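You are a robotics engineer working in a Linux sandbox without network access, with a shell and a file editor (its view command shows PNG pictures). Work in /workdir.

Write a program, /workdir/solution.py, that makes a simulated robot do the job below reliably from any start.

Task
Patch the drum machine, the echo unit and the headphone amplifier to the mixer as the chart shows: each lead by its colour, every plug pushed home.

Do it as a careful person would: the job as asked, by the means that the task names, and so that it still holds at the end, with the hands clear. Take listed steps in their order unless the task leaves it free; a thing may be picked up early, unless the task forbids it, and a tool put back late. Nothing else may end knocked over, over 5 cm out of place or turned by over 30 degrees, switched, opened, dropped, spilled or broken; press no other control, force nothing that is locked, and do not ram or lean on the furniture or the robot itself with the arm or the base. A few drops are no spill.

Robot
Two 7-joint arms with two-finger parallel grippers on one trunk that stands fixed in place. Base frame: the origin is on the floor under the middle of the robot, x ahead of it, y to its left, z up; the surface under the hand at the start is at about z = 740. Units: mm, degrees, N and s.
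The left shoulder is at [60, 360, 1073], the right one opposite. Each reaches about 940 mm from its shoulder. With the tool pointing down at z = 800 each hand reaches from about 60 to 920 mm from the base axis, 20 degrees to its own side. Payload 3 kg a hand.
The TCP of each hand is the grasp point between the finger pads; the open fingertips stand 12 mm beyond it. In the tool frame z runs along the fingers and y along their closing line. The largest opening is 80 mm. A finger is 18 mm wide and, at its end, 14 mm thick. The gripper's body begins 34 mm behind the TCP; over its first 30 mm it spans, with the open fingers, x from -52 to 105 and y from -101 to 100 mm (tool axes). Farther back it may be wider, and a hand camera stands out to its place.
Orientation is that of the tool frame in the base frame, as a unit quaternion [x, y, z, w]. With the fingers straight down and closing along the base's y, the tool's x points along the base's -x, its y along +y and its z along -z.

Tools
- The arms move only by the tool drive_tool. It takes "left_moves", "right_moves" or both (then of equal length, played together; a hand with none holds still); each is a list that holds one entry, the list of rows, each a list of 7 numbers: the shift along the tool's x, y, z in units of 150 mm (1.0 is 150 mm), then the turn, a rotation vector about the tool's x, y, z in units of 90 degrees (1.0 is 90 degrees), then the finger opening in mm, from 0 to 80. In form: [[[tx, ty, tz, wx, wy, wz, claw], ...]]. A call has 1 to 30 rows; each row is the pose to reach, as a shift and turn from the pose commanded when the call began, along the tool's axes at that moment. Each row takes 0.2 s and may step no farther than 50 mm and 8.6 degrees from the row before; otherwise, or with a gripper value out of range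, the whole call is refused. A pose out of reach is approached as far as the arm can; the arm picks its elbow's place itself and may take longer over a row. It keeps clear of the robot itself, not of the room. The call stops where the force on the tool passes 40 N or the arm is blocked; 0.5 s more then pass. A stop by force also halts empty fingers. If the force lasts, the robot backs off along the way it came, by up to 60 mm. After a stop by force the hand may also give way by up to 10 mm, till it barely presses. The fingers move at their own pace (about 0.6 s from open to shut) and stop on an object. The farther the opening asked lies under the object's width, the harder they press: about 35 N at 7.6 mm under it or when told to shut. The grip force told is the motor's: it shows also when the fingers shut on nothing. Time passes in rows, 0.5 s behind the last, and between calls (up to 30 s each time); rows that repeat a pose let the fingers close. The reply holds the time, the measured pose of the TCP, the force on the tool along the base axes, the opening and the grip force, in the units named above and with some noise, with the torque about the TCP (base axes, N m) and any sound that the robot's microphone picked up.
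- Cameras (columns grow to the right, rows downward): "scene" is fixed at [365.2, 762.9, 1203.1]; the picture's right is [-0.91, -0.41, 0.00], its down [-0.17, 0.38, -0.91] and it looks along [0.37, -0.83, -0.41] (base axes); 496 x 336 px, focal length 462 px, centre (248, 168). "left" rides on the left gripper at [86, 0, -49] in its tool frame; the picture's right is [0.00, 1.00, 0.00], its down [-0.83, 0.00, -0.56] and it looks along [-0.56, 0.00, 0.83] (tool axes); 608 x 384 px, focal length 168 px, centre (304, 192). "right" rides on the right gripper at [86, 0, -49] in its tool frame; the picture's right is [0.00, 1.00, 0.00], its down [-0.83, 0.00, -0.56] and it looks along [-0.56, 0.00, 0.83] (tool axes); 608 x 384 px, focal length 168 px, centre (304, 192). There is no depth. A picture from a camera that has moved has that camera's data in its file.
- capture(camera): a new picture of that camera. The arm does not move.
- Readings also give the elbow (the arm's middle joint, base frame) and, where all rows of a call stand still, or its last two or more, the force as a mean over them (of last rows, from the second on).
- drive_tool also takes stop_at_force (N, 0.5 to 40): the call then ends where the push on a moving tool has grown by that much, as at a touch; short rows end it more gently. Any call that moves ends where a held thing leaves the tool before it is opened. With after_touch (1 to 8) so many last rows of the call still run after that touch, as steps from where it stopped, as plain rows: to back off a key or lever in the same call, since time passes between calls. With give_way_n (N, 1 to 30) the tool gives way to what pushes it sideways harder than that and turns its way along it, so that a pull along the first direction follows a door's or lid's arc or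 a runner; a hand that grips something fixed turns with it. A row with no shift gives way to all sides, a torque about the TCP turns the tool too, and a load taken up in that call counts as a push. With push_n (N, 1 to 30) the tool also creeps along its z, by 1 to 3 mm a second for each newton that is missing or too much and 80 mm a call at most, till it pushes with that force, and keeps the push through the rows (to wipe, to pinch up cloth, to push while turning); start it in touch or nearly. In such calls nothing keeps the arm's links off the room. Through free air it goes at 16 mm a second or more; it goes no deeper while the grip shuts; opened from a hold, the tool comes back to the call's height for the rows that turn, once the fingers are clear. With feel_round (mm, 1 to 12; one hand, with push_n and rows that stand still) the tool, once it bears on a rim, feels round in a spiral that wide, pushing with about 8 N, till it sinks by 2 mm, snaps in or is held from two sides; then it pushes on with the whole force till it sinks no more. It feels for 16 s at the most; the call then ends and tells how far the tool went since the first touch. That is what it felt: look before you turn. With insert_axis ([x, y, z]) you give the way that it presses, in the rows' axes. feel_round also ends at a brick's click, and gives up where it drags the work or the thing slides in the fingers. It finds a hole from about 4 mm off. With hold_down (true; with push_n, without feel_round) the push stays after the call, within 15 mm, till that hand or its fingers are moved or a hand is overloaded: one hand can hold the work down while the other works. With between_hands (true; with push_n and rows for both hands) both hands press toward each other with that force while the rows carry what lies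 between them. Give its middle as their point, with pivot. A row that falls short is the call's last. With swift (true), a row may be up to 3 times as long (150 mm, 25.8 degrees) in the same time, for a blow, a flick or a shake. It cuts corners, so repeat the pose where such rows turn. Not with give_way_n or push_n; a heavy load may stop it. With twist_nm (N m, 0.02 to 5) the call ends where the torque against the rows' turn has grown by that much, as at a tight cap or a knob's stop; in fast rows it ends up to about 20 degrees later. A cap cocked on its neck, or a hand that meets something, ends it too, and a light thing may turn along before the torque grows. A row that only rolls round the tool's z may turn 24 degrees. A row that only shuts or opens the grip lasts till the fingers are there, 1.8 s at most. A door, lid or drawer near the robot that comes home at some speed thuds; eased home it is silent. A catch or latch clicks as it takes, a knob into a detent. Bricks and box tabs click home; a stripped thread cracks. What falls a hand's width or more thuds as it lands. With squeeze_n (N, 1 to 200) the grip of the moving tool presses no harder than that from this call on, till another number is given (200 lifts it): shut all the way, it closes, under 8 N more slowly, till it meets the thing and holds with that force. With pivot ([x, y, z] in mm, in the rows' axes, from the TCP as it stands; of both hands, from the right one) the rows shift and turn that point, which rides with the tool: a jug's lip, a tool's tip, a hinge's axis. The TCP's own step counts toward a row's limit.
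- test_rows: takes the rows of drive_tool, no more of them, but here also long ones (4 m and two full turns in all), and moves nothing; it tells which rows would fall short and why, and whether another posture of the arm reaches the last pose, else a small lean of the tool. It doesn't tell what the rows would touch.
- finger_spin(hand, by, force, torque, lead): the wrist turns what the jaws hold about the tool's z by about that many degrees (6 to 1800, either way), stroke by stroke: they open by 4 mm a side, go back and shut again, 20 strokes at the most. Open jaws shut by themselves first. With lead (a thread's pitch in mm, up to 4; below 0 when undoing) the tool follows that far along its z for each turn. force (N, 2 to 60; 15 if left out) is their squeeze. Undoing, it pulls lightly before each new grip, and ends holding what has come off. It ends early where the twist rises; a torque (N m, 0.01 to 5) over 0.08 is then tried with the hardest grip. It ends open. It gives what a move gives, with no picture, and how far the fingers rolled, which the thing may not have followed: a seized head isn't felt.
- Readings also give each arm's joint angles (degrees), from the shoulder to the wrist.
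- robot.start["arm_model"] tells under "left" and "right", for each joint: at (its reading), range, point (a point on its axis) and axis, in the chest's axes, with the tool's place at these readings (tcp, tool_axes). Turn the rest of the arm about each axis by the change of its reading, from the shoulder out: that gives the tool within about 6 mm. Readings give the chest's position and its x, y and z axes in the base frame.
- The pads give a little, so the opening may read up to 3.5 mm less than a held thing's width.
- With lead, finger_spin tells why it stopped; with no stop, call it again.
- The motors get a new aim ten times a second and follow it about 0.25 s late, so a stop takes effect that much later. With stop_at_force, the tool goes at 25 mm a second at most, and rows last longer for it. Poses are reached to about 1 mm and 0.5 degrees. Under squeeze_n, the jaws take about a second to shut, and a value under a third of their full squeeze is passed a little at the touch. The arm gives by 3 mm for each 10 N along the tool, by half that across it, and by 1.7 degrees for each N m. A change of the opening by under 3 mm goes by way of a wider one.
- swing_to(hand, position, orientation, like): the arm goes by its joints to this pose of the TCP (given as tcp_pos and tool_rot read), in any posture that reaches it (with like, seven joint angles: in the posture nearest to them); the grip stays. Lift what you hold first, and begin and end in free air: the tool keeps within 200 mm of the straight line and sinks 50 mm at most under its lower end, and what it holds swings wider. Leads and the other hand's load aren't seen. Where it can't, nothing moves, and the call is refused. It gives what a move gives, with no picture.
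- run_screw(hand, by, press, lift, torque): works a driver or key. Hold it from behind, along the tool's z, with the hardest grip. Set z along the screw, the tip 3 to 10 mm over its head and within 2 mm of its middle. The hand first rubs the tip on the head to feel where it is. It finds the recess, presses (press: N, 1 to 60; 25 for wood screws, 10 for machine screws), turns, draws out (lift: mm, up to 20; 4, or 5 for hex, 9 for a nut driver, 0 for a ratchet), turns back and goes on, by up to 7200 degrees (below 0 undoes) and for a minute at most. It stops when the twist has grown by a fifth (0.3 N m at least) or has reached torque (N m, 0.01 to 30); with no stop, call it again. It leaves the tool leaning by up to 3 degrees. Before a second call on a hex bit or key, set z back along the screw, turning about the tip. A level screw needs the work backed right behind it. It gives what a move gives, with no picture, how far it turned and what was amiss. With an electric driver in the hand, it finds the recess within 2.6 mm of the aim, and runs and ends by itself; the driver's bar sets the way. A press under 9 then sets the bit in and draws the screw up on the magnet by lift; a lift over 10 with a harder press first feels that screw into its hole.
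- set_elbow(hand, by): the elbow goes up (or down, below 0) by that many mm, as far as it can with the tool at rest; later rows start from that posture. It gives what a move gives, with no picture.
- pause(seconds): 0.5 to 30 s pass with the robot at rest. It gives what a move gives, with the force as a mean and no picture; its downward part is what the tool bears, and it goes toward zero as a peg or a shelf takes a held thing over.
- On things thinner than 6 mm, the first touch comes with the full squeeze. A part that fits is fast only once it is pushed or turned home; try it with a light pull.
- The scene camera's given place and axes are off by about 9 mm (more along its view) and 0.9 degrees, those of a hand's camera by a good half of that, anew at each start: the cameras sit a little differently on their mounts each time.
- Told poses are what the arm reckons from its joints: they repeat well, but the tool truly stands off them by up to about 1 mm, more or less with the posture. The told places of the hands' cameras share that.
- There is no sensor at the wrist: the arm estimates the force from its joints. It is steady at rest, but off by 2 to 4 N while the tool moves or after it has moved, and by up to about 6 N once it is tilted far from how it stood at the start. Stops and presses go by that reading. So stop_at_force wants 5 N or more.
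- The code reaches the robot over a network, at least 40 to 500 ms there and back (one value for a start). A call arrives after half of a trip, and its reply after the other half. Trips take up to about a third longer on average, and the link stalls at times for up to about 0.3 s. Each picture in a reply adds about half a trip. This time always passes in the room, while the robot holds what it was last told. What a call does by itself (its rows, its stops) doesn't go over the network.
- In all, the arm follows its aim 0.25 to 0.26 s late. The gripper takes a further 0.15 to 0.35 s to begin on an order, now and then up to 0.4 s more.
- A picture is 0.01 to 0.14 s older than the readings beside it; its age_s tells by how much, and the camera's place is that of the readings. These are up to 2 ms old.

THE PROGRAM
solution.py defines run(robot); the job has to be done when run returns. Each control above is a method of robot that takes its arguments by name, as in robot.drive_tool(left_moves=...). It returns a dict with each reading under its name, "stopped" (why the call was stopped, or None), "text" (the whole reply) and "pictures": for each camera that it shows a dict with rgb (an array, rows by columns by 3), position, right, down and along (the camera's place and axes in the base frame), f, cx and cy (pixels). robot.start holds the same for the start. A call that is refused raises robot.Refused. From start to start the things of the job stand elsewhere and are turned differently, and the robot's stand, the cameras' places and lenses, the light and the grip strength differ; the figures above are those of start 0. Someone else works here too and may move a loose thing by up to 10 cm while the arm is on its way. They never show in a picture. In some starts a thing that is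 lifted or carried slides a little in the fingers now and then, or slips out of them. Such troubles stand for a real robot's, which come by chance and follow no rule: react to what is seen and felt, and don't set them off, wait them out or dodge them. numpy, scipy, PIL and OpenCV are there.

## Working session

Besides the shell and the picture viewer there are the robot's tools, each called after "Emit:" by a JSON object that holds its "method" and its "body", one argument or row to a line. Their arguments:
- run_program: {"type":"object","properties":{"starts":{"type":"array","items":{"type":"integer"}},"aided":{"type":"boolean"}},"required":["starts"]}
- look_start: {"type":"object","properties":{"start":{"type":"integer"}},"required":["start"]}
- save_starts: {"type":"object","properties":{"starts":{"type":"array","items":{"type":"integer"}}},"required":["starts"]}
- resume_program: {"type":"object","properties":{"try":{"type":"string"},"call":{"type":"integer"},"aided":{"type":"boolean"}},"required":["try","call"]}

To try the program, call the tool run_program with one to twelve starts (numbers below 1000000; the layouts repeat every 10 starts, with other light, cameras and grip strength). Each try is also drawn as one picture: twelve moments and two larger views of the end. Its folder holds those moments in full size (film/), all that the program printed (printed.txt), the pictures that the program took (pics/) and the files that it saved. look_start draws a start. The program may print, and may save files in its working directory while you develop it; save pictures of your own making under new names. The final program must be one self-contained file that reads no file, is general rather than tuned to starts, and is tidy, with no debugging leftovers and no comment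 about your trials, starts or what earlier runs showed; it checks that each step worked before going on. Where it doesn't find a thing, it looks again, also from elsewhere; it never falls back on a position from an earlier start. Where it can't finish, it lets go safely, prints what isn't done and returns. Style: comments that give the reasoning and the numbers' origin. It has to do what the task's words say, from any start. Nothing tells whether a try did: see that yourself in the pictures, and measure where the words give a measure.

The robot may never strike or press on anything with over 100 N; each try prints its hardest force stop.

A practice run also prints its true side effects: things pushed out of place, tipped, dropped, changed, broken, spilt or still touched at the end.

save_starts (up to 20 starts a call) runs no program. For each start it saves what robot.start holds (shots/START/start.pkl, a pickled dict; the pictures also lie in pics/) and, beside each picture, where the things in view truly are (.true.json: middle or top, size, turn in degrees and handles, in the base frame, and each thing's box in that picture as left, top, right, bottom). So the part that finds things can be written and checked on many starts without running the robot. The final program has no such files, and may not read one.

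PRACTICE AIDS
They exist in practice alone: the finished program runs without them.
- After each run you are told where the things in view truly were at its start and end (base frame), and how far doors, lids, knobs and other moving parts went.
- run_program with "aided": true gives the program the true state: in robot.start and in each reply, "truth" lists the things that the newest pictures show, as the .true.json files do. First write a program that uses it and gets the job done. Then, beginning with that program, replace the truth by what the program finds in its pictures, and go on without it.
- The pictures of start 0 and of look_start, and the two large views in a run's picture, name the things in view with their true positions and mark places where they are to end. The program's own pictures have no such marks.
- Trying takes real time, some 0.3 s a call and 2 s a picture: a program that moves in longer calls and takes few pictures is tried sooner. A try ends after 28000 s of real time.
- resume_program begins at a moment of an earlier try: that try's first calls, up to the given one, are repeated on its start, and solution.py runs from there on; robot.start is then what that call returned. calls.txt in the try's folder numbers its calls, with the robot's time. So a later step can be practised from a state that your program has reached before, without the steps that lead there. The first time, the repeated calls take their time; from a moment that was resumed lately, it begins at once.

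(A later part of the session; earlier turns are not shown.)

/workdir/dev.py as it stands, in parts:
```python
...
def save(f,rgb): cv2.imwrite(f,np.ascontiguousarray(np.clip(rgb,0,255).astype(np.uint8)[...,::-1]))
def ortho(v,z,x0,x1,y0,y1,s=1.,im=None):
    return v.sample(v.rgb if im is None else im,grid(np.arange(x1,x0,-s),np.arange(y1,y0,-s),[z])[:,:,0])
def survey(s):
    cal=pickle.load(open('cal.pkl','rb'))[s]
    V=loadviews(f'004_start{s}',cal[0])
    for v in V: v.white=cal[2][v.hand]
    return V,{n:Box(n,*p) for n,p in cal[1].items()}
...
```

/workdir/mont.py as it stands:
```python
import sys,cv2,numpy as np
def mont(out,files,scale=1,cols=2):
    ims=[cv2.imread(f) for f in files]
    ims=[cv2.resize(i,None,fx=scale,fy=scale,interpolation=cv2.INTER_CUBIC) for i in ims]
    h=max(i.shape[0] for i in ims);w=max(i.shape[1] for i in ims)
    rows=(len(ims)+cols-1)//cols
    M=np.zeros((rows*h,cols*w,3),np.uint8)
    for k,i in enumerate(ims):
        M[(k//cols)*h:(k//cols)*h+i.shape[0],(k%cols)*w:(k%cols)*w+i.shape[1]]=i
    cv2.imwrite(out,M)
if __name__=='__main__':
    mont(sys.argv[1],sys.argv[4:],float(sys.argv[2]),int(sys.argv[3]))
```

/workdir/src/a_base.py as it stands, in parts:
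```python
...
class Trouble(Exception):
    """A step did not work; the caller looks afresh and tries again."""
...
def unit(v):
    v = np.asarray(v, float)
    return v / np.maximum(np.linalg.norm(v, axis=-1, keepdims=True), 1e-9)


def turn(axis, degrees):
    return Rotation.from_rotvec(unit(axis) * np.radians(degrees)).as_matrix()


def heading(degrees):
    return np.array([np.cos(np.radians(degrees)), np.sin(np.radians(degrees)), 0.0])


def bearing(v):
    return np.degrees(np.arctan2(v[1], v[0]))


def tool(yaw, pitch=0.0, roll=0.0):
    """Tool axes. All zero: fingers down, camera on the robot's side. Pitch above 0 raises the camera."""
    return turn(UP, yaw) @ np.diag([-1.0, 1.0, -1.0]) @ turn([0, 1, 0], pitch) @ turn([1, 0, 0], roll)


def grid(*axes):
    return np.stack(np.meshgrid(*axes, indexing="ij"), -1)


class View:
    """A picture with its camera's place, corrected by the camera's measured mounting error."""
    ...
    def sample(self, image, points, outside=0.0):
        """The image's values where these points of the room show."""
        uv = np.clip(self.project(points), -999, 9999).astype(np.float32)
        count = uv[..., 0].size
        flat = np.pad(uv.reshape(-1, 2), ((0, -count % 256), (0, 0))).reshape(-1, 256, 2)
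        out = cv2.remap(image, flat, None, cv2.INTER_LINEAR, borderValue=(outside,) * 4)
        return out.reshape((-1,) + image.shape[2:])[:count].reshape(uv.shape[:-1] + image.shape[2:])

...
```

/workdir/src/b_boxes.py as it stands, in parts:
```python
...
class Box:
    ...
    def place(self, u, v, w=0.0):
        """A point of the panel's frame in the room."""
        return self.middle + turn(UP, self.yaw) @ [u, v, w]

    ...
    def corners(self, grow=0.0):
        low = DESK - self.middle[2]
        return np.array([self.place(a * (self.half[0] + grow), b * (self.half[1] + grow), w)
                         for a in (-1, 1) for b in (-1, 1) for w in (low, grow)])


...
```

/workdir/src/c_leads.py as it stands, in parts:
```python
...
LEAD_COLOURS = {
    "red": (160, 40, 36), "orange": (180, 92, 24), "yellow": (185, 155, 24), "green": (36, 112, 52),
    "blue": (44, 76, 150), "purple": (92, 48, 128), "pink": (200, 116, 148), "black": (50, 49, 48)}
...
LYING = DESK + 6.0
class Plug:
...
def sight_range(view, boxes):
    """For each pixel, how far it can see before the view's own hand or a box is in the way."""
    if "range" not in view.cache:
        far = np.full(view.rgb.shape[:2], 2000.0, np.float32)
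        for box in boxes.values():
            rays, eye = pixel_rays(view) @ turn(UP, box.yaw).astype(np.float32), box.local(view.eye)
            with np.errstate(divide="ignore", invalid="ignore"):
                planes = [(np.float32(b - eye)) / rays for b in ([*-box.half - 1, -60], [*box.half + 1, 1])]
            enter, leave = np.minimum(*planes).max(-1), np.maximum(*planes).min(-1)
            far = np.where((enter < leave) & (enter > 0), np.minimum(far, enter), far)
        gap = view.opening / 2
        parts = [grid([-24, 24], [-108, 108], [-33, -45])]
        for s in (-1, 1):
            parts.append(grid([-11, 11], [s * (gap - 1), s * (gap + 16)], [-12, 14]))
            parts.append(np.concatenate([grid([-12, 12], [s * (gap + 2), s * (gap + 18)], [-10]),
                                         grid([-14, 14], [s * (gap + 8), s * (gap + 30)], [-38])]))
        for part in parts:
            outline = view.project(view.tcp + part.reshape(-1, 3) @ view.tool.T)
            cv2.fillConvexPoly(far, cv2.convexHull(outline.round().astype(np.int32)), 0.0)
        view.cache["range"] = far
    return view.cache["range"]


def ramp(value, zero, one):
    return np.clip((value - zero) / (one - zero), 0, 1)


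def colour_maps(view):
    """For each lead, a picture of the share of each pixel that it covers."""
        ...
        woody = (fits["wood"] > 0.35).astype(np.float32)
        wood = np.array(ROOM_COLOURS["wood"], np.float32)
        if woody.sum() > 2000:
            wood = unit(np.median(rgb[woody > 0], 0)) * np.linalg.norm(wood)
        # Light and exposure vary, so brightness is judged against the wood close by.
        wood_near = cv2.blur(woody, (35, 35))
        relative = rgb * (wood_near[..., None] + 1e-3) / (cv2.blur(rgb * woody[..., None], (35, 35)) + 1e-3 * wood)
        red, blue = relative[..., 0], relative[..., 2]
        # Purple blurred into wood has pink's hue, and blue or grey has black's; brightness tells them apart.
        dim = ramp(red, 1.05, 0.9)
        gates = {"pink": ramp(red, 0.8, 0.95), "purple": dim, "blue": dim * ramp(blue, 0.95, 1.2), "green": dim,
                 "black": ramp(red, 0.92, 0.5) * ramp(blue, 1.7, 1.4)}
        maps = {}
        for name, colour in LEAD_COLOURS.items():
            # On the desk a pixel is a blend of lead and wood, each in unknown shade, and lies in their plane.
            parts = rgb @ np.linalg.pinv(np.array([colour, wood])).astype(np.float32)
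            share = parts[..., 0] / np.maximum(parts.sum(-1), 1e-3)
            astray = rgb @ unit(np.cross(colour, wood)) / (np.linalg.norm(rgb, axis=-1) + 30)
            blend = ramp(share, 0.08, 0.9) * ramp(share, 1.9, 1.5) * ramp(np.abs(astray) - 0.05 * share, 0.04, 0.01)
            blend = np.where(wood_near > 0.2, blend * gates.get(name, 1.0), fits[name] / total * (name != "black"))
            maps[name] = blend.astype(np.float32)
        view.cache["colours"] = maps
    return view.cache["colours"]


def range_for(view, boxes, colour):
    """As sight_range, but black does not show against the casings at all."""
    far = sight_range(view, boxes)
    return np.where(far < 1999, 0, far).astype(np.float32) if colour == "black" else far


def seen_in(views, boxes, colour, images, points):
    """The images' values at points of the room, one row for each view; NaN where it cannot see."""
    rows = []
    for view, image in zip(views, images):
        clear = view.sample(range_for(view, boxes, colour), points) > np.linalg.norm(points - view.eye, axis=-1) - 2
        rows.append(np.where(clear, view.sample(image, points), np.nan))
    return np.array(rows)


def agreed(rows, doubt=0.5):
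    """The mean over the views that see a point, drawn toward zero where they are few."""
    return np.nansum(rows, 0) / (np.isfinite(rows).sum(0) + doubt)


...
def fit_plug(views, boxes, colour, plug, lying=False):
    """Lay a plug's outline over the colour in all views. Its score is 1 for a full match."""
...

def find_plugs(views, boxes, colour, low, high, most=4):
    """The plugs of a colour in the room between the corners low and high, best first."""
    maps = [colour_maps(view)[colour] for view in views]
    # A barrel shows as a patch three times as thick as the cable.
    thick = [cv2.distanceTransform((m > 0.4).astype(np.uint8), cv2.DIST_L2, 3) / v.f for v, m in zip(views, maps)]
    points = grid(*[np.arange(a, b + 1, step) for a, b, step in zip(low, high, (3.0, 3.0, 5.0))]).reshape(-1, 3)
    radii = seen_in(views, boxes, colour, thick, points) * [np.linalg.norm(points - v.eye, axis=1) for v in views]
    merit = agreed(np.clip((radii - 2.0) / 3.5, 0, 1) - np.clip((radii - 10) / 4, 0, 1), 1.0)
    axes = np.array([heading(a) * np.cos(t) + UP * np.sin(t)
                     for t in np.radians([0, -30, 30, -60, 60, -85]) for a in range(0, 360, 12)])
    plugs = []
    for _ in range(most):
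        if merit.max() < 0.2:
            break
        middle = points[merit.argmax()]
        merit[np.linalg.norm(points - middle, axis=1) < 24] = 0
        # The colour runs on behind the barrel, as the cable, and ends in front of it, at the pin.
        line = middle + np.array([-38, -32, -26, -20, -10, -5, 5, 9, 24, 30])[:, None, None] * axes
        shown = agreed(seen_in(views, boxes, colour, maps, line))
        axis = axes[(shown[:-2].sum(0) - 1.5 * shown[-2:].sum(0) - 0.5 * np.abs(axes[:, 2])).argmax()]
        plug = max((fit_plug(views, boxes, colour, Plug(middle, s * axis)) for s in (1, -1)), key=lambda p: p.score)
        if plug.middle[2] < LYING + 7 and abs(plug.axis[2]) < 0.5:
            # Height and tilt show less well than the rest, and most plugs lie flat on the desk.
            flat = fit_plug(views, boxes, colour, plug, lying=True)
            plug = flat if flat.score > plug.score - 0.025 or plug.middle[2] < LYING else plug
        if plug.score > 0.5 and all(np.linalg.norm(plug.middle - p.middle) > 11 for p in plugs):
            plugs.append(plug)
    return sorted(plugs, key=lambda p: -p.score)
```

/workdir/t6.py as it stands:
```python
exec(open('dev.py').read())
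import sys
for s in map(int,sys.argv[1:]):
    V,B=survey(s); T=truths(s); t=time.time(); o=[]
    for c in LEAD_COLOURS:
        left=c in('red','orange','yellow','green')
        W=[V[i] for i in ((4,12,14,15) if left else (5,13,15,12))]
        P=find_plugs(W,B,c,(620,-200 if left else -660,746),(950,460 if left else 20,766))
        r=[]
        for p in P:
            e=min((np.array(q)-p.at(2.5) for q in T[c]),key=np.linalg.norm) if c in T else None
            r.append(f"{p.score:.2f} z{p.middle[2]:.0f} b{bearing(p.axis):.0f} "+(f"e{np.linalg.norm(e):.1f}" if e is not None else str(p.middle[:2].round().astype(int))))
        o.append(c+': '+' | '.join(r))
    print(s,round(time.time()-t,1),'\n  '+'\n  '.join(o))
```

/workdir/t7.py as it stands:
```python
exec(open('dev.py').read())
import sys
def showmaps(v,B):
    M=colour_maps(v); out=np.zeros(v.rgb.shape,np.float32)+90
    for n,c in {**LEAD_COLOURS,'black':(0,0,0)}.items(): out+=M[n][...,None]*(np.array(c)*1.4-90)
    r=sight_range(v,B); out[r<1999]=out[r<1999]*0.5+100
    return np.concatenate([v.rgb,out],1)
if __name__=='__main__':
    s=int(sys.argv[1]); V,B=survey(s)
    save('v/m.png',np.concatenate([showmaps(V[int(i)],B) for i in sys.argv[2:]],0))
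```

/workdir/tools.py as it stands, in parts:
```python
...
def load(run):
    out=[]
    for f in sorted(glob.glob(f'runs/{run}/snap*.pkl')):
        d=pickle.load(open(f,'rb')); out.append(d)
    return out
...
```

View /workdir/v/m.png

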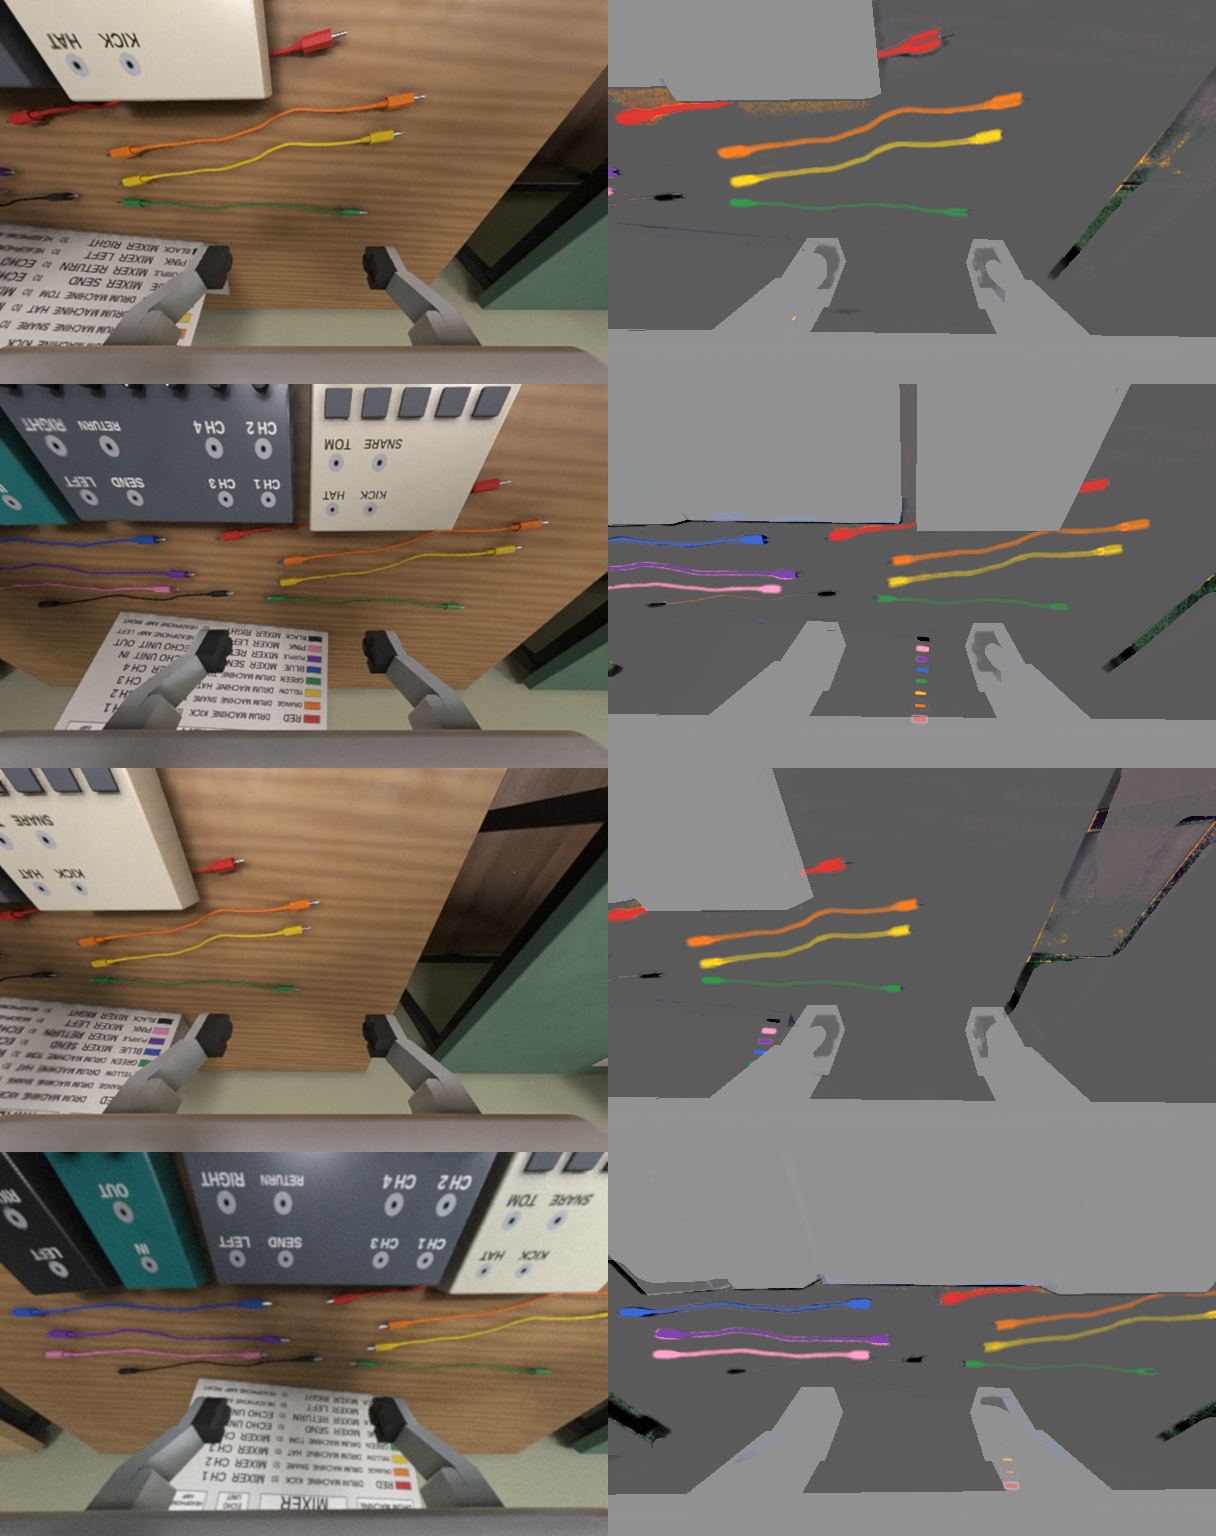

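```bash
cd /workdir && python - <<'E'
p='/workdir/src/c_leads.py'; s=open(p).read()
a=s.index('        # Purple blurred'); b=s.index('        view.cache["colours"] = maps')
s=s[:a]+'''        dim = ramp(red, 1.05, 0.9)
        maps = {}
        for name, colour in LEAD_COLOURS.items():
            # On the desk a pixel is a blend of lead and wood, each in unknown shade, and lies in their plane.
            parts = rgb @ np.linalg.pinv(np.array([colour, wood])).astype(np.float32)
            share = parts[..., 0] / np.maximum(parts.sum(-1), 1e-3)
            astray = rgb @ unit(np.cross(colour, wood)) / (np.linalg.norm(rgb, axis=-1) + 30)
            blend = ramp(share, 0.08, 0.9) * ramp(share, 1.9, 1.5)
            # Some blends share a hue: purple with pink, blue with black, orange with shaded wood. Brightness differs.
            if name == "black":
                blend = ramp(red, 0.88, 0.45) * ramp(share, -0.25, 0.35) * ramp(blue, 1.7, 1.4)
            elif name in ("orange", "yellow"):
                blend *= np.maximum(ramp(red, 0.8, 1.0), ramp(share, 0.6, 0.9))
            elif name == "pink":
                blend *= ramp(red, 0.8, 0.95)
            elif name != "red":
                blend *= dim * (ramp(blue, 0.95, 1.2) if name == "blue" else 1)
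            blend *= ramp(np.abs(astray) - 0.05 * np.clip(share, 0, 1), 0.04, 0.01)
            elsewhere = 0 if name == "black" else fits[name] / total
            maps[name] = np.where(wood_near > 0.2, blend, elsewhere).astype(np.float32)
'''+s[b:]
a=s.index('def find_plugs')
s=s[:a]+'''def guess_plug(views, boxes, colour, near, lying):
    """The plug's rough pose, by trying a few marks of its shape in many places and directions."""
    step, half = 1.5, 48
    corner = near - half
    room = corner + step * grid(*[np.arange(2 * half / step + 1)] * 3)
    if lying:
        corner[2], room = LYING, room[:, :, :1] * [1, 1, 0] + LYING * UP
    shown = agreed(seen_in(views, boxes, colour, [colour_maps(v)[colour] for v in views], room))
    # along, across, weight: the colour fills the barrel, runs on as the cable, and ends at the pin.
    marks = np.array([(a, b, 1.0) for a in (-10, -3, 3, 10) for b in (-3.5, 3.5)]
                     + [(a, 0, 1.5) for a in (-17, -24, -31)] + [(a, b, -1.0) for a in (19, 25) for b in (-3, 3)]
                     + [(a, b, -0.7) for a in (-8, 0, 8) for b in (-10, 10)]
                     + [(a, b, -0.7) for a in (-19, -27) for b in (-7, 7)])
    tilts = np.radians([0] if lying else [0, -25, 25, -50, 50, -75])
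    axes = np.array([heading(a) * np.cos(t) + UP * np.sin(t) for t in tilts for a in range(0, 360, 10)])
    spots = marks[:, :1] * axes[:, None] + marks[:, 1:2] * unit(np.cross(UP, axes))[:, None]
    shifts = np.arange(-10, 11, 2.5)
    middles = near + grid(shifts, shifts, [LYING - near[2]] if lying else shifts[::2]).reshape(-1, 3)
    cells = ((middles[:, None, None] + spots - corner) / step).round().astype(int)
    merit = shown[tuple(np.moveaxis(cells, -1, 0))] @ marks[:, 2] - 0.8 * np.abs(axes[:, 2])
    i, j = np.unravel_index(merit.argmax(), merit.shape)
    return Plug(middles[i], axes[j])


def find_plugs(views, boxes, colour, low, high, most=3):
    """The plugs of a colour in the room between the corners low and high, best first."""
    # A barrel shows as a patch three times as thick as the cable.
    thick = [cv2.distanceTransform((colour_maps(v)[colour] > 0.45).astype(np.uint8), cv2.DIST_L2, 3) / v.f
             for v in views]
    points = grid(*[np.arange(a, b + 1, step) for a, b, step in zip(low, high, (3.0, 3.0, 5.0))]).reshape(-1, 3)
    radii = seen_in(views, boxes, colour, thick, points) * [np.linalg.norm(points - v.eye, axis=1) for v in views]
    merit = agreed(ramp(radii, 2.5, 6.0) * ramp(radii, 16, 11), 1.0)
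    plugs = []
    for _ in range(most):
        if merit.max() < 0.15:
            break
        near = points[merit.argmax()]
        plug = fit_plug(views, boxes, colour, guess_plug(views, boxes, colour, near, False))
        if near[2] < LYING + 18:
            # Height and tilt show less well than the rest, and most plugs lie flat on the desk.
            flat = fit_plug(views, boxes, colour, guess_plug(views, boxes, colour, near, True), True)
            if flat.score > plug.score - 0.025 or plug.middle[2] < LYING - 1:
                plug = flat
        merit[np.linalg.norm(points - near, axis=1) < 30] = 0
        if plug.score > 0.6 and all(np.linalg.norm(plug.middle - p.middle) > 20 for p in plugs):
            plugs.append(plug)
    return sorted(plugs, key=lambda p: -p.score)
'''
open(p,'w').write(s)
E
python t6.py 0 1 2 3 4 5 6 7 8 9 2>&1 | sed 's/ z746//g'
```

```text
0 9.6 
  red: 0.95 b-74 e1.7 | 0.88 b108 e2.0
  orange: 0.95 b89 e1.0 | 0.80 b-91 e2.3
  yellow: 0.84 b74 e1.0 | 0.61 b-110 e3.8
  green: 0.90 b82 e1.7 | 0.88 b-103 e1.7
  blue: 0.97 b-85 e0.4 | 0.93 b98 e1.1
  purple: 0.96 b-97 [ 735 -530] | 0.95 b80 [ 796 -205]
  pink: 0.95 b-95 [ 817 -494] | 0.87 z748 b93 [ 841 -161]
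  black: 0.83 b89 [ 874 -121] | 0.83 b-90 [ 873 -455]
1 9.2 
  red: 0.92 b103 e1.1 | 0.90 b-78 e2.1 | 0.61 b99 e65.5
  orange: 0.96 b101 e1.2 | 0.95 b-80 e1.7
  yellow: 0.96 b101 e1.4 | 0.93 b-79 e2.0
  green: 0.95 b-93 e1.2 | 0.92 b88 e1.5
  blue: 0.96 b92 e0.4 | 0.96 b-88 e1.3
  purple: 0.96 b88 e1.0 | 0.96 b-92 e338.1
  pink: 0.93 b-91 [ 841 -548] | 0.92 b89 [ 841 -215]
  black: 0.90 b94 [ 850 -120] | 0.88 b-84 [ 880 -452]
2 9.0 
  red: 0.96 b94 e0.4 | 0.95 b-87 e1.6
  orange: 0.94 b-86 e1.1 | 0.92 b95 e0.5
  yellow: 0.95 b92 e0.6 | 0.93 b-90 e1.7
  green: 0.96 b-93 e1.2 | 0.96 b87 e1.0
  blue: 0.95 b-90 e0.2 | 0.93 b90 e338.8
  purple: 0.97 b-93 e338.2 | 0.95 b88 e0.6
  pink: 0.93 b-89 [ 836 -495] | 0.92 b95 [ 822 -161]
  black: 0.85 b101 [820 -86] | 0.81 b-78 [ 878 -416]
3 9.7 
  red: 0.97 z745 b99 e1.9 | 0.94 b-81 e1.1
  orange: 0.96 b93 e0.7 | 0.95 b-88 e1.9
  yellow: 0.94 b91 e0.3 | 0.93 b-89 e2.1
  green: 0.91 b-96 e2.0 | 0.72 b84 e3.1
  blue: 0.96 b-93 e0.9 | 0.95 b87 e1.2
  purple: 0.96 b87 [785 -18] | 0.96 b-93 [ 771 -350]
  pink: 0.96 b-92 [ 812 -360] | 0.95 b88 [821 -26]
  black: 0.88 b-90 [ 872 -387] | 0.87 b90 [874 -54]
4 9.9 
  red: 0.97 b92 e0.8 | 0.96 b-89 e1.3
  orange: 0.96 b90 e0.6 | 0.95 b-91 e1.2
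  yellow: 0.95 b89 e0.8 | 0.94 b-92 e2.2
  green: 0.94 b-98 e2.3 | 0.80 b80 e1.6
  blue: 0.97 b-89 e1.0 | 0.96 b85 e0.8
  purple: 0.97 b88 [794 -20] | 0.97 b-94 [ 784 -353]
  pink: 0.94 b-96 [ 709 -489] | 0.91 z749 b87 [ 779 -168]
  black: 0.93 b-87 [ 886 -409] | 0.89 b92 [869 -76]
5 9.8 
  red: 0.97 b93 e0.8 | 0.94 b-88 e1.4
  orange: 0.95 b92 e0.5 | 0.94 b-88 e0.8
  yellow: 0.95 b-88 e1.8 | 0.94 b92 e0.5
  green: 0.96 b-102 e0.4 | 0.83 b77 e0.5
  blue: 0.94 b84 e0.7 | 0.94 b-95 e1.3
  purple: 0.96 b-88 [ 792 -434] | 0.96 b68 [ 889 -124]
  pink: 0.95 b85 [ 810 -224] | 0.93 b-92 [ 811 -559]
  black: 0.83 b98 [ 876 -229] | 0.79 z747 b-70 [ 916 -562]
6 9.3 
  red: 0.95 b91 e1.2 | 0.94 b-89 e0.8
  orange: 0.95 b-93 e0.9 | 0.91 b88 e1.1
  yellow: 0.96 b91 e1.4 | 0.93 b-89 e1.9
  green: 0.95 b-89 e1.7 | 0.93 b90 e1.5
  blue: 0.95 b89 e0.3 | 0.95 b-88 e0.9
  purple: 0.95 b-91 [ 798 -491] | 0.95 b92 [ 798 -159]
  pink: 0.97 b-84 [ 853 -423] | 0.96 b96 [813 -92]
  black: 0.89 b81 [ 796 -268] | 0.81 b87 [ 766 -594]
7 9.1 
  red: 0.96 b-86 e0.8 | 0.95 b95 e0.3
  orange: 0.94 b77 e1.0 | 0.93 b-87 e0.2
  yellow: 0.93 b-89 e0.7 | 0.91 b90 e2.5
  green: 0.96 b94 e0.8 | 0.96 b-82 e0.5
  blue: 0.89 b87 e0.2
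  purple: 0.95 b-97 [ 774 -568] | 0.94 b85 [ 801 -235]
  pink: 0.94 z747 b-94 [ 812 -558] | 0.92 b86 [ 833 -225]
  black: 0.85 b-84 [ 912 -529] | 0.82 b96 [ 870 -197]
8 9.2 
  red: 0.96 b95 e0.3 | 0.95 b-86 e0.9
  orange: 0.94 b-89 e1.8 | 0.93 b94 e0.2
  yellow: 0.96 b98 e0.1 | 0.92 b-82 e1.2
  green: 0.95 b-89 e1.4 | 0.91 z747 b82 e0.8
  blue: 0.96 b-96 e0.2 | 0.96 b84 e1.0
  purple: 0.96 b-94 [ 783 -547] | 0.96 b86 [ 803 -216]
  pink: 0.95 b-94 [ 824 -519] | 0.95 b87 [ 841 -185] | 0.83 z775 b66 [919 -48]
  black: 0.92 b92 [ 878 -160] | 0.90 b-88 [ 887 -493]
9 9.5 
  red: 0.96 b91 e0.3 | 0.93 b-91 e1.3
  orange: 0.94 b-97 e0.7 | 0.93 b84 e0.4
  yellow: 0.92 b-94 e0.9 | 0.90 b86 e1.7
  green: 0.94 b-88 e0.7 | 0.84 b91 e1.5
  blue: 0.95 b-91 e1.5 | 0.94 b88 e1.3
  purple: 0.95 b-94 [ 777 -603] | 0.93 b88 [ 797 -271] | 0.84 z763 b125 [ 771 -573]
  pink: 0.95 b-86 [ 824 -522] | 0.94 b95 [ 798 -189]
  black: 0.89 b-84 [ 877 -531] | 0.89 b97 [ 837 -200]
```

```bash
cd /workdir && cat > t8.py <<'E'
exec(open('dev.py').read())
ims=[]
for s in (0,3,5):
    V,B=survey(s)
    ims.append(np.concatenate([ortho(V[i],740,480,1250,-900,800,2.2) for i in (14,13)],1))
save('v/m.png',np.concatenate(ims,0))
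E
python t8.py
```

```text
(no output)
```

View /workdir/v/m.png

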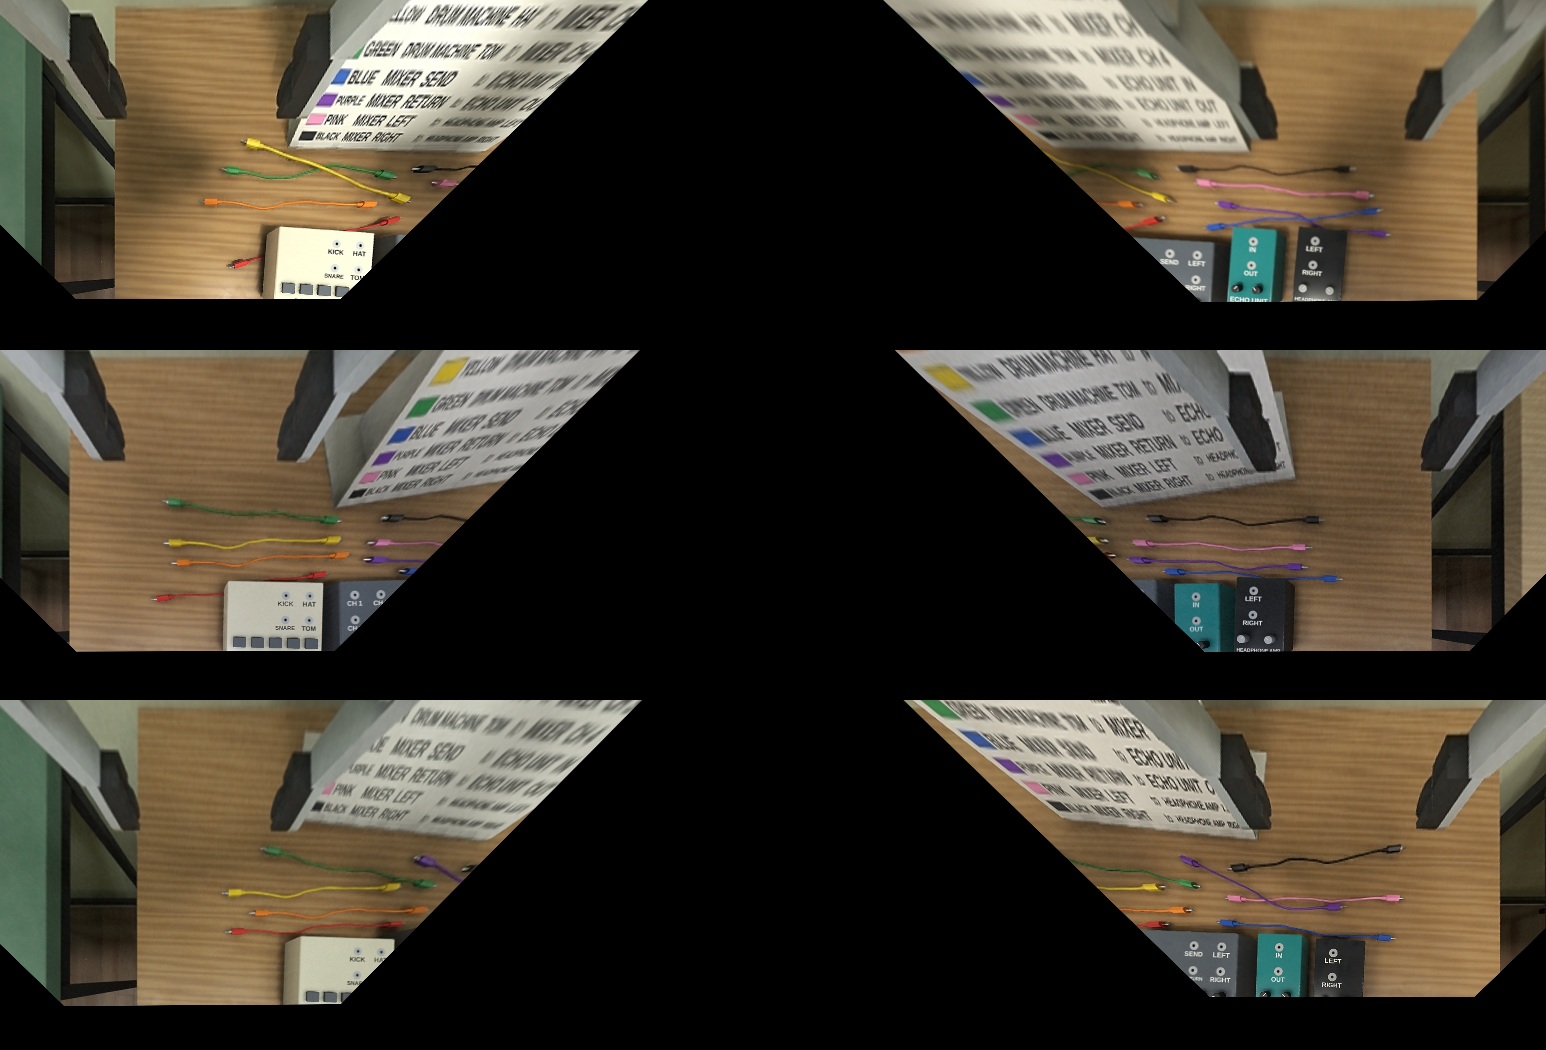

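```bash
cd /workdir && cat > src/d_room.py <<'E'


# ---------------------------------------------------------------- the chart and the desk's edge

class Chart:
    """The sheet on its stand: the middle of its lower edge, and its turn."""
    SIZE, LEAN = (420.0, 300.0), 25.0

    def __init__(self, foot, yaw):
        self.foot, self.yaw = np.array(foot, float), yaw

    def distance(self, points):
        """From the wedge of sheet and stand; below 0 inside it."""
        q = (np.asarray(points, float) - self.foot) @ turn(UP, self.yaw)
        tilted = q @ turn([0, 1, 0], self.LEAN)
        d = np.stack([-tilted[..., 0], np.abs(q[..., 1]) - self.SIZE[0] / 2, tilted[..., 2] - self.SIZE[1]], -1)
        return np.linalg.norm(np.maximum(d, 0), axis=-1) + np.minimum(d.max(-1), 0)


def find_chart(views, boxes):
    """The sheet's lower edge is where the wood ends in all views of the desk's level."""
    xs, ys = np.arange(800.0, 1100, 2), np.arange(-500.0, 500, 2)
    papers = []
    for view in views:
        rgb = view.rgb / view.white
        paper = ramp(np.linalg.norm(hue(rgb), axis=-1), 0.25, 0.15) * ramp(view.grey, 60, 90)
        papers.append(cv2.morphologyEx(paper.astype(np.float32), cv2.MORPH_CLOSE, np.ones((5, 5))))
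    paper = agreed(seen_in(views, boxes, None, papers, grid(xs, ys, [DESK + 2])[:, :, 0]), 0.2)
    best = (0.0, None)
    half = int(Chart.SIZE[0] / 4)
    for yaw in np.arange(-25.0, 25.1, 1.0):
        shear = -np.tan(np.radians(yaw))
        square = ndimage.affine_transform(paper, [[1, shear], [0, 1]], offset=(-shear * len(ys) / 2, 0), order=1)
        edge = ndimage.correlate1d(square, [-1, -1, -1, 1, 1, 1], axis=0) / 3
        merit = ndimage.uniform_filter1d(edge, int(2 * half * np.cos(np.radians(yaw))), axis=1)
        i, j = np.unravel_index(merit.argmax(), merit.shape)
        if merit[i, j] > best[0]:
            best = (merit[i, j], Chart([xs[i] - 1 + shear * ys[j], ys[j], DESK], yaw))
    return best[1] if best[0] > 0.3 else None


def find_desk_edge(views, boxes):
    """The x of the desk's front edge: the step in brightness that lies at the same place in all views."""
    front = min(box.middle[0] for box in boxes.values()) - BOX_DEPTH / 2
    xs = np.arange(front - 120, front + 30)
    points = grid(xs, np.arange(-450.0, 450, 10), [DESK])[:, :, 0]
    rows = seen_in(views, boxes, None, [np.log(v.grey + 10) for v in views], points)
    steps = rows[:, 4:] - rows[:, :-4]
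    return xs[2 + agreed(np.moveaxis(steps, 1, 2).reshape(-1, len(xs) - 4), 20).argmax()]
E
cat > t8.py <<'E'
exec(open('dev.py').read())
for s in range(10):
    V,B=survey(s); t=time.time()
    c=find_chart([V[i] for i in (2,3,4,5,12,15)],B); e=find_desk_edge([V[i] for i in (0,1,2,3,10,11)],B)
    o=[]
    for lean in range(14,36,2):
        R=turn(UP,c.yaw)@turn([0,1,0],lean)
        P=c.foot+grid([0.],np.arange(-200,200,1.5),np.arange(10,90,1.5))[0]@R.T
        r=seen_in([V[i] for i in (2,4,12,15,5)],B,None,[V[i].grey-cv2.GaussianBlur(V[i].grey,(0,0),5) for i in (2,4,12,15,5)],P)
        o.append(int(np.nanmean(np.nansum(r,0)**2-np.nansum(r**2,0))))
    print(s,c.foot,c.yaw,e,round(time.time()-t,1),14+2*np.argmax(o),o)
    if s in(0,3):
        R=turn(UP,c.yaw)@turn([0,1,0],14+2*np.argmax(o))
        P=c.foot+np.moveaxis(grid([0.],np.arange(260,-260,-1.),np.arange(360,-20,-1.))[0],0,1)@R.T
        save(f'v/c{s}.png',np.concatenate([V[i].sample(V[i].rgb,P) for i in (10,11,8)],1))
E
python t8.py; python mont.py v/m.png 1 1 v/c0.png v/c3.png
```

```text
0 [918.23 -44.   740.  ] -1.0 477.2945913950168 2.0 26 [7032, 7566, 8069, 8743, 9513, 10324, 10545, 9055, 7886, 7697, 7511]
1 [ 930.42 -118.    740.  ] -8.0 476.82913053891787 2.1 28 [1856, 1912, 1958, 2019, 2121, 2260, 2425, 2569, 2392, 2104, 1920]
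2 [970.65  36.   740.  ] -12.0 475.78777904048786 1.8 26 [3315, 3490, 3659, 3907, 4143, 4491, 4970, 4791, 3729, 3267, 2939]
3 [ 933.17 -140.    740.  ] 9.0 474.3862985466799 1.8 28 [4449, 4783, 5226, 5631, 6105, 6730, 7748, 8703, 6891, 5930, 5539]
4 [990.4 -72.  740. ] 9.0 487.5182476623223 1.9 28 [3328, 3489, 3694, 3955, 4273, 4652, 5056, 5313, 4628, 3880, 3569]
5 [961.11 -56.   740.  ] -6.0 470.44740935970333 1.9 28 [2679, 2822, 2942, 3021, 3300, 3807, 4609, 5919, 5773, 4223, 3492]
6 [942.16 -78.   740.  ] 11.0 477.592461748922 1.8 26 [2877, 3127, 3359, 3589, 3812, 4096, 4516, 4176, 3244, 2863, 2636]
7 [ 921.38 -232.    740.  ] 6.0 472.762523430217 1.8 28 [2506, 2650, 2809, 2974, 3123, 3337, 3584, 3680, 3201, 2955, 2796]
8 [ 907.17 -234.    740.  ] 2.0 475.8078272901471 1.8 28 [4204, 4450, 4766, 5085, 5402, 5804, 6339, 6521, 5502, 4974, 4711]
9 [955.35 -36.   740.  ] 10.0 485.64388707540036 1.7 26 [3656, 3978, 4363, 4736, 5113, 5587, 6309, 6111, 4634, 4045, 3772]
```

View /workdir/v/m.png

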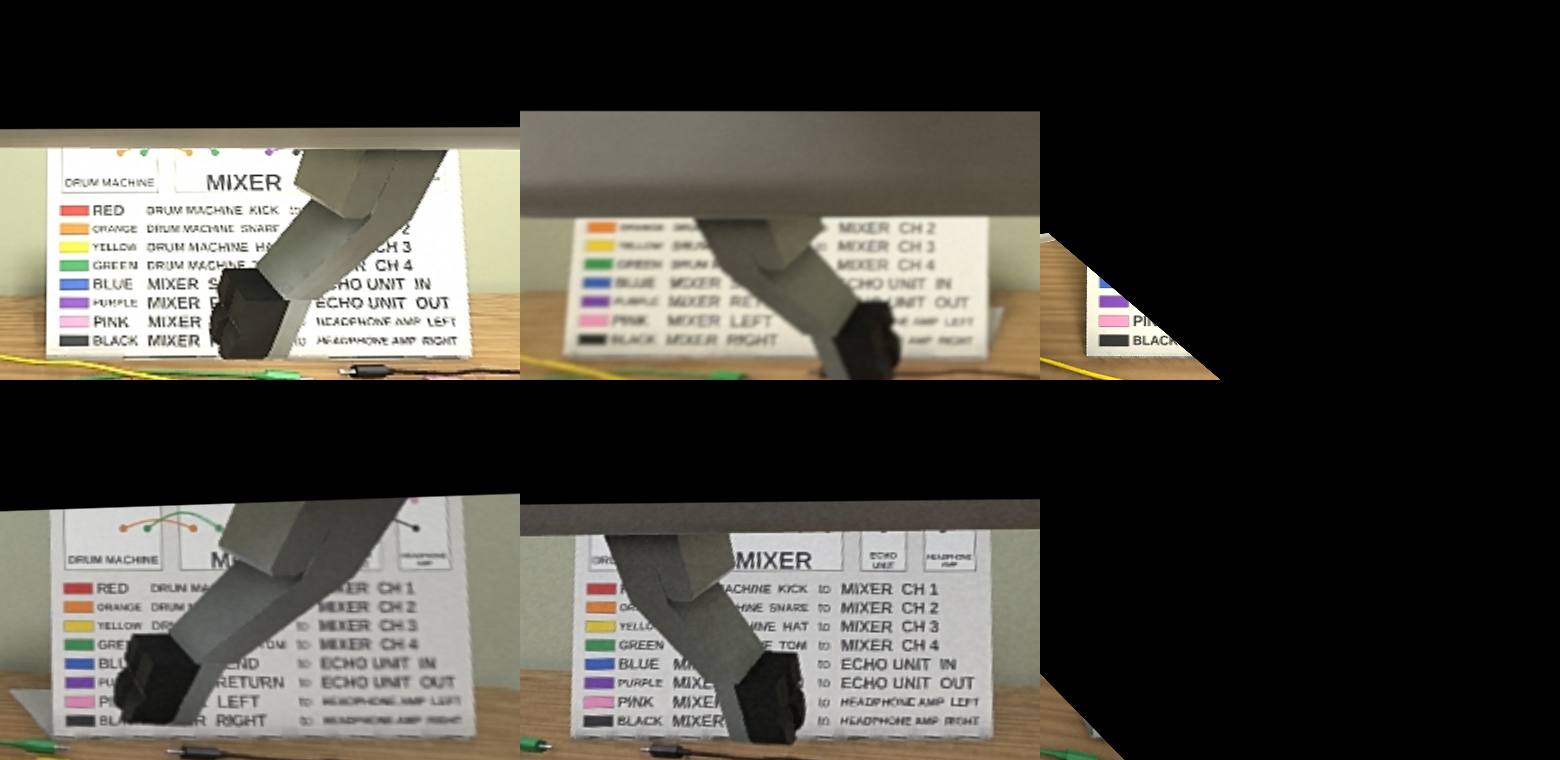

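```bash
cd /workdir && python - <<'E'
p='/workdir/src/c_leads.py'; s=open(p).read()
s=s.replace('''        rows.append(np.where(clear, view.sample(image, points), np.nan))''','''        rows.append(np.where(clear, view.sample(image, points), np.nan))''')
s=s.replace('''        view.cache["range"] = far
''','''        far[[0, 1, -2, -1]] = far[:, [0, 1, -2, -1]] = 0
        view.cache["range"] = far
''')
open(p,'w').write(s)
p='/workdir/src/d_room.py'; s=open(p).read()
s=s.replace('(420.0, 300.0), 25.0','(420.0, 310.0), 27.0').replace("steps = rows[:, 4:] - rows[:, :-4]","steps = np.clip(rows[:, 4:] - rows[:, :-4], -0.4, 0.4)")
open(p,'w').write(s)
E
cat > src/e_arms.py <<'E'


# ---------------------------------------------------------------- the arms

def posture(hand, tcp, axes):
    """The wrist's distance from the shoulder and the last joint's angle, with the elbow up.

    From the arm model: the last axis starts 207 mm behind the TCP and 88 mm beside the wrist,
    and the two links are 327 and 393 mm long.
    """
    along = axes[:, 2]
    home = np.array([60.0, 360.0 * SIDE[hand], 1073.0]) - (tcp - 207 * along)
    reach = np.linalg.norm(home - 88 * unit(home - along * (home @ along)))
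    bend = np.arccos(np.clip((reach ** 2 + 393 ** 2 - 327 ** 2) / (2 * 393 * reach), -1, 1))
    forearm = unit(home) * np.cos(bend) + unit(UP - unit(home) * unit(home)[2]) * np.sin(bend)
    joint = SIDE[hand] * np.degrees(np.arctan2(forearm @ axes[:, 1], forearm @ axes[:, 0]))
    return reach, (joint + 225) % 360 - 225


def in_reach(hand, tcp, axes, spare=6.0):
    reach, joint = posture(hand, tcp, axes)
    return reach < 719 - spare and -203 < joint < 114


def lean_and_yaw(hand, axes):
    """Tool axes as a lean (rotation vector) from straight down, after a yaw within the wrist's one turn."""
    lean = unit(np.cross(-UP, axes[:, 2])) * np.arccos(np.clip(-axes[2, 2], -1, 1))
    yaw = bearing(-Rotation.from_rotvec(-lean).apply(axes[:, 0]))
    return np.append(np.degrees(lean), SIDE[hand] * ((SIDE[hand] * yaw + 235) % 360 - 235))


def between(hand, start, end, step, angle_step=7.5):
    """Poses on a straight line from start to end; the wrist turns the way its joint can."""
    a, b = lean_and_yaw(hand, start[1]), lean_and_yaw(hand, end[1])
    turning = np.hypot(np.linalg.norm(b[:3] - a[:3]), b[3] - a[3])
    count = int(np.ceil(max(np.linalg.norm(end[0] - start[0]) / step, turning / angle_step, 1e-6)))
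    poses = []
    for k in np.arange(1, count + 1) / count:
        now = a + k * (b - a)
        poses.append((start[0] + k * (end[0] - start[0]),
                      Rotation.from_rotvec(now[:3], degrees=True).as_matrix() @ tool(now[3])))
    return poses


def finger_points(opening):
    return np.concatenate([grid([-9, 0, 9], s * (opening / 2 + np.array(ys)), [z]).reshape(-1, 3)
                           for s in (-1, 1) for ys, z in (([0, 7, 14], 12), ([0, 16], -4), ([8, 24], -20))])


# The hand's outline in its own axes: palm, the block opposite the camera, the camera, the wrist.
BODY_POINTS = np.concatenate([
    grid([-20, 20], np.linspace(-101, 101, 15), [-35, -60, -90]).reshape(-1, 3),
    grid([-52, -36], [-22, 0, 22], [-43, -80]).reshape(-1, 3),
    [(x, y, z) for y in (-14, 14) for x, z in ((96, -51), (110, -71), (75, -62), (50, -80))],
    [55 * heading(a) - z * UP for a in range(0, 360, 30) for z in (115, 160, 210)]])


class Arms:
    """The robot's two arms and hand cameras."""

    def __init__(self, robot):
        self.robot, self.told = robot, dict(robot.start)
        self.opening = dict.fromkeys(HANDS, 80.0)
        self.mounts = dict.fromkeys(HANDS, np.zeros(6))
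        self.whites = dict.fromkeys(HANDS, np.ones(3, np.float32))

    def note(self, reply):
        self.told.update(reply)
        return reply

    def pose(self, hand):
        return np.array(self.told[hand + "_tcp_pos"]), Rotation.from_quat(self.told[hand + "_tool_rot"]).as_matrix()

    def width(self, hand):
        return self.told[hand + "_grip_width"]

    def look(self, hand):
        picture = self.note(self.robot.capture(camera=hand))["pictures"][hand]
        view = View(picture, hand, *self.pose(hand), self.width(hand), self.mounts[hand])
        view.white = self.whites[hand]
        return view

    def rows(self, hand, poses):
        tcp, axes = self.pose(hand)
        return [[[*map(float, (p - tcp) @ axes / 150),
                  *map(float, Rotation.from_matrix(axes.T @ r).as_rotvec(degrees=True) / 90), self.opening[hand]]
                 for p, r in poses]]

    def drive(self, paths, **options):
        """One call that takes each hand through its poses."""
        count = max(map(len, paths.values()))
        moves = {hand + "_moves": self.rows(hand, poses + poses[-1:] * (count - len(poses)))
                 for hand, poses in paths.items()}
        return self.note(self.robot.drive_tool(**moves, **options))

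    def follow(self, corners, step=36.0, **options):
        """Take each hand through its list of corner poses; raises Trouble if it is stopped or falls short."""
        paths = {}
        for hand, poses in corners.items():
            poses = [self.pose(hand)] + poses
            paths[hand] = [p for a, b in zip(poses, poses[1:]) for p in between(hand, a, b, step)]
        # Up to 22 rows keep a call's whole turn under 180 degrees.
        for first in range(0, max(map(len, paths.values())), 22):
            part = {hand: poses[first:first + 22] for hand, poses in paths.items() if poses[first:]}
            reply = self.drive(part, **options)
            if reply["stopped"]:
                raise Trouble(reply["stopped"])
            for hand, poses in part.items():
                tcp, axes = self.pose(hand)
                if np.linalg.norm(tcp - poses[-1][0]) > 10 or np.trace(axes.T @ poses[-1][1]) < 2.98:
                    raise Trouble(f"the {hand} hand fell short of {poses[-1][0].round()}")

    def move(self, hand, tcp, axes=None, **options):
        self.follow({hand: [(np.asarray(tcp, float), self.pose(hand)[1] if axes is None else axes)]}, **options)

    def settle(self, hand, tcp, axes, within=0.5):
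        """Friction in the joints leaves the tool up to a millimetre or two off; nudge it to the place."""
        for _ in range(4):
            if np.linalg.norm(self.pose(hand)[0] - tcp) > within:
                self.move(hand, tcp, axes)

    def feel(self, hand, shift, force, step=2.0):
        """Shift slowly, up to a touch of that force. The stop comes 0.25 s late: at 10 mm/s, some 8 N later."""
        tcp, axes = self.pose(hand)
        return self.drive({hand: between(hand, (tcp, axes), (tcp + shift, axes), step)[:30]}, stop_at_force=force)

    def grip(self, hand, opening):
        """Set the fingers, and tell how wide they stay."""
        self.opening[hand] = float(opening)
        for _ in range(3):
            reply = self.drive({hand: [self.pose(hand)] * 3})
            if not reply["stopped"]:
                break
        return self.width(hand)
E
cat > t9.py <<'E'
exec(open('dev.py').read())
for run in ('004_start0','007_start0'):
  for f in sorted(glob.glob(f'runs/{run}/snap*.pkl'))[::2]:
    s=pickle.load(open(f,'rb'))['state']
    for h in HANDS:
        p,R=np.array(s[h+'_tcp_pos']),Rotation.from_quat(s[h+'_tool_rot']).as_matrix()
        print(h,np.round(posture(h,p,R)),s[h+'_joint angles'][3::3],lean_and_yaw(h,R).round(),end=' | ')
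    print()
for s in range(10):
    V,B=survey(s); print(find_desk_edge([V[i] for i in (0,1,2,3,10,11)],B).round(),end=' ')
E
python t9.py
```

```text
left [598.   8.] [94.8, 8.3] [ 0. 15. -0. -0.] | right [600.   9.] [94.0, 10.0] [ 0. 15. -0. -0.] | 
left [652.  20.] [77.2, 21.8] [ 0. 15. -0.  0.] | right [605.  -4.] [92.6, -4.9] [-0. 15.  0. -0.] | 
left [652.   9.] [76.9, 9.8] [-0.  0.  0. -0.] | right [650.   8.] [78.0, 8.4] [-0. -0.  0. -0.] | 
left [624. -56.] [86.1, -49.3] [ 10.   2.  -0. -80.] | right [582. -69.] [98.5, -63.4] [-10.   2.   0.  80.] | 
left [633.  68.] [83.7, 65.0] [-1. 18.  0. 59.] | right [624.  63.] [86.7, 59.8] [  1.  17.  -0. -59.] | 
left [484.  29.] [122.6, 31.3] [  0. -15.   0.  -0.] | right [446.  10.] [130.7, 11.4] [ -0. -15.   0.  -0.] | 
left [670.  26.] [69.5, 27.8] [-0. -0.  0.  0.] | right [603.  -8.] [93.3, -7.9] [ 0.  0. -0.  0.] | 
left [595.   1.] [95.3, 0.9] [ 0. -0.  0.  0.] | right [634.  19.] [83.4, 21.1] [-0. -0.  0. -0.] | 
left [643. -87.] [80.1, -81.2] [  0.   0.  -0. -90.] | right [510.   6.] [116.9, 5.8] [ 0. -0.  0. -0.] | 
left [597.  97.] [94.4, 97.4] [13. -8.  0. 60.] | right [ 456. -162.] [125.5, -165.2] [ 91. -53.   0.  60.] | 
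left [598.  97.] [94.4, 97.4] [13. -8.  0. 60.] | right [ 495. -160.] [117.4, -164.3] [ 91. -53.   0.  60.] | 
left [616.  63.] [87.0, 61.2] [-39.  22.   0.  60.] | right [ 495. -160.] [117.4, -164.3] [ 91. -53.   0.  60.] | 
left [616.  63.] [87.0, 61.2] [-39.  22.   0.  60.] | right [ 495. -160.] [117.3, -163.9] [ 91. -52.   0.  60.] | 
left [507.   5.] [117.6, 5.4] [ -0. -30.   0.   0.] | right [398. -23.] [140.2, -24.1] [ 0. -0.  0. 30.] | 
left [488.  21.] [121.5, 19.5] [ -0. -30.   0.  -0.] | right [398. -23.] [140.2, -24.1] [ 0. -0.  0. 30.] | 
left [520.  54.] [114.3, 37.9] [  0. -30.   0.  -0.] | right [398. -23.] [140.2, -24.2] [ 0. -0.  0. 30.] | 
left [527.  60.] [112.6, 38.7] [  0. -30.   0.   0.] | right [398. -23.] [140.2, -24.1] [ 1. -0.  0. 30.] | 
left [459.  57.] [127.8, 40.0] [  0. -30.   0.   0.] | right [398. -23.] [140.2, -24.2] [ 0. -0.  0. 30.] | 
541.0 541.0 542.0 541.0 541.0 540.0 542.0 541.0 541.0 541.0 
```

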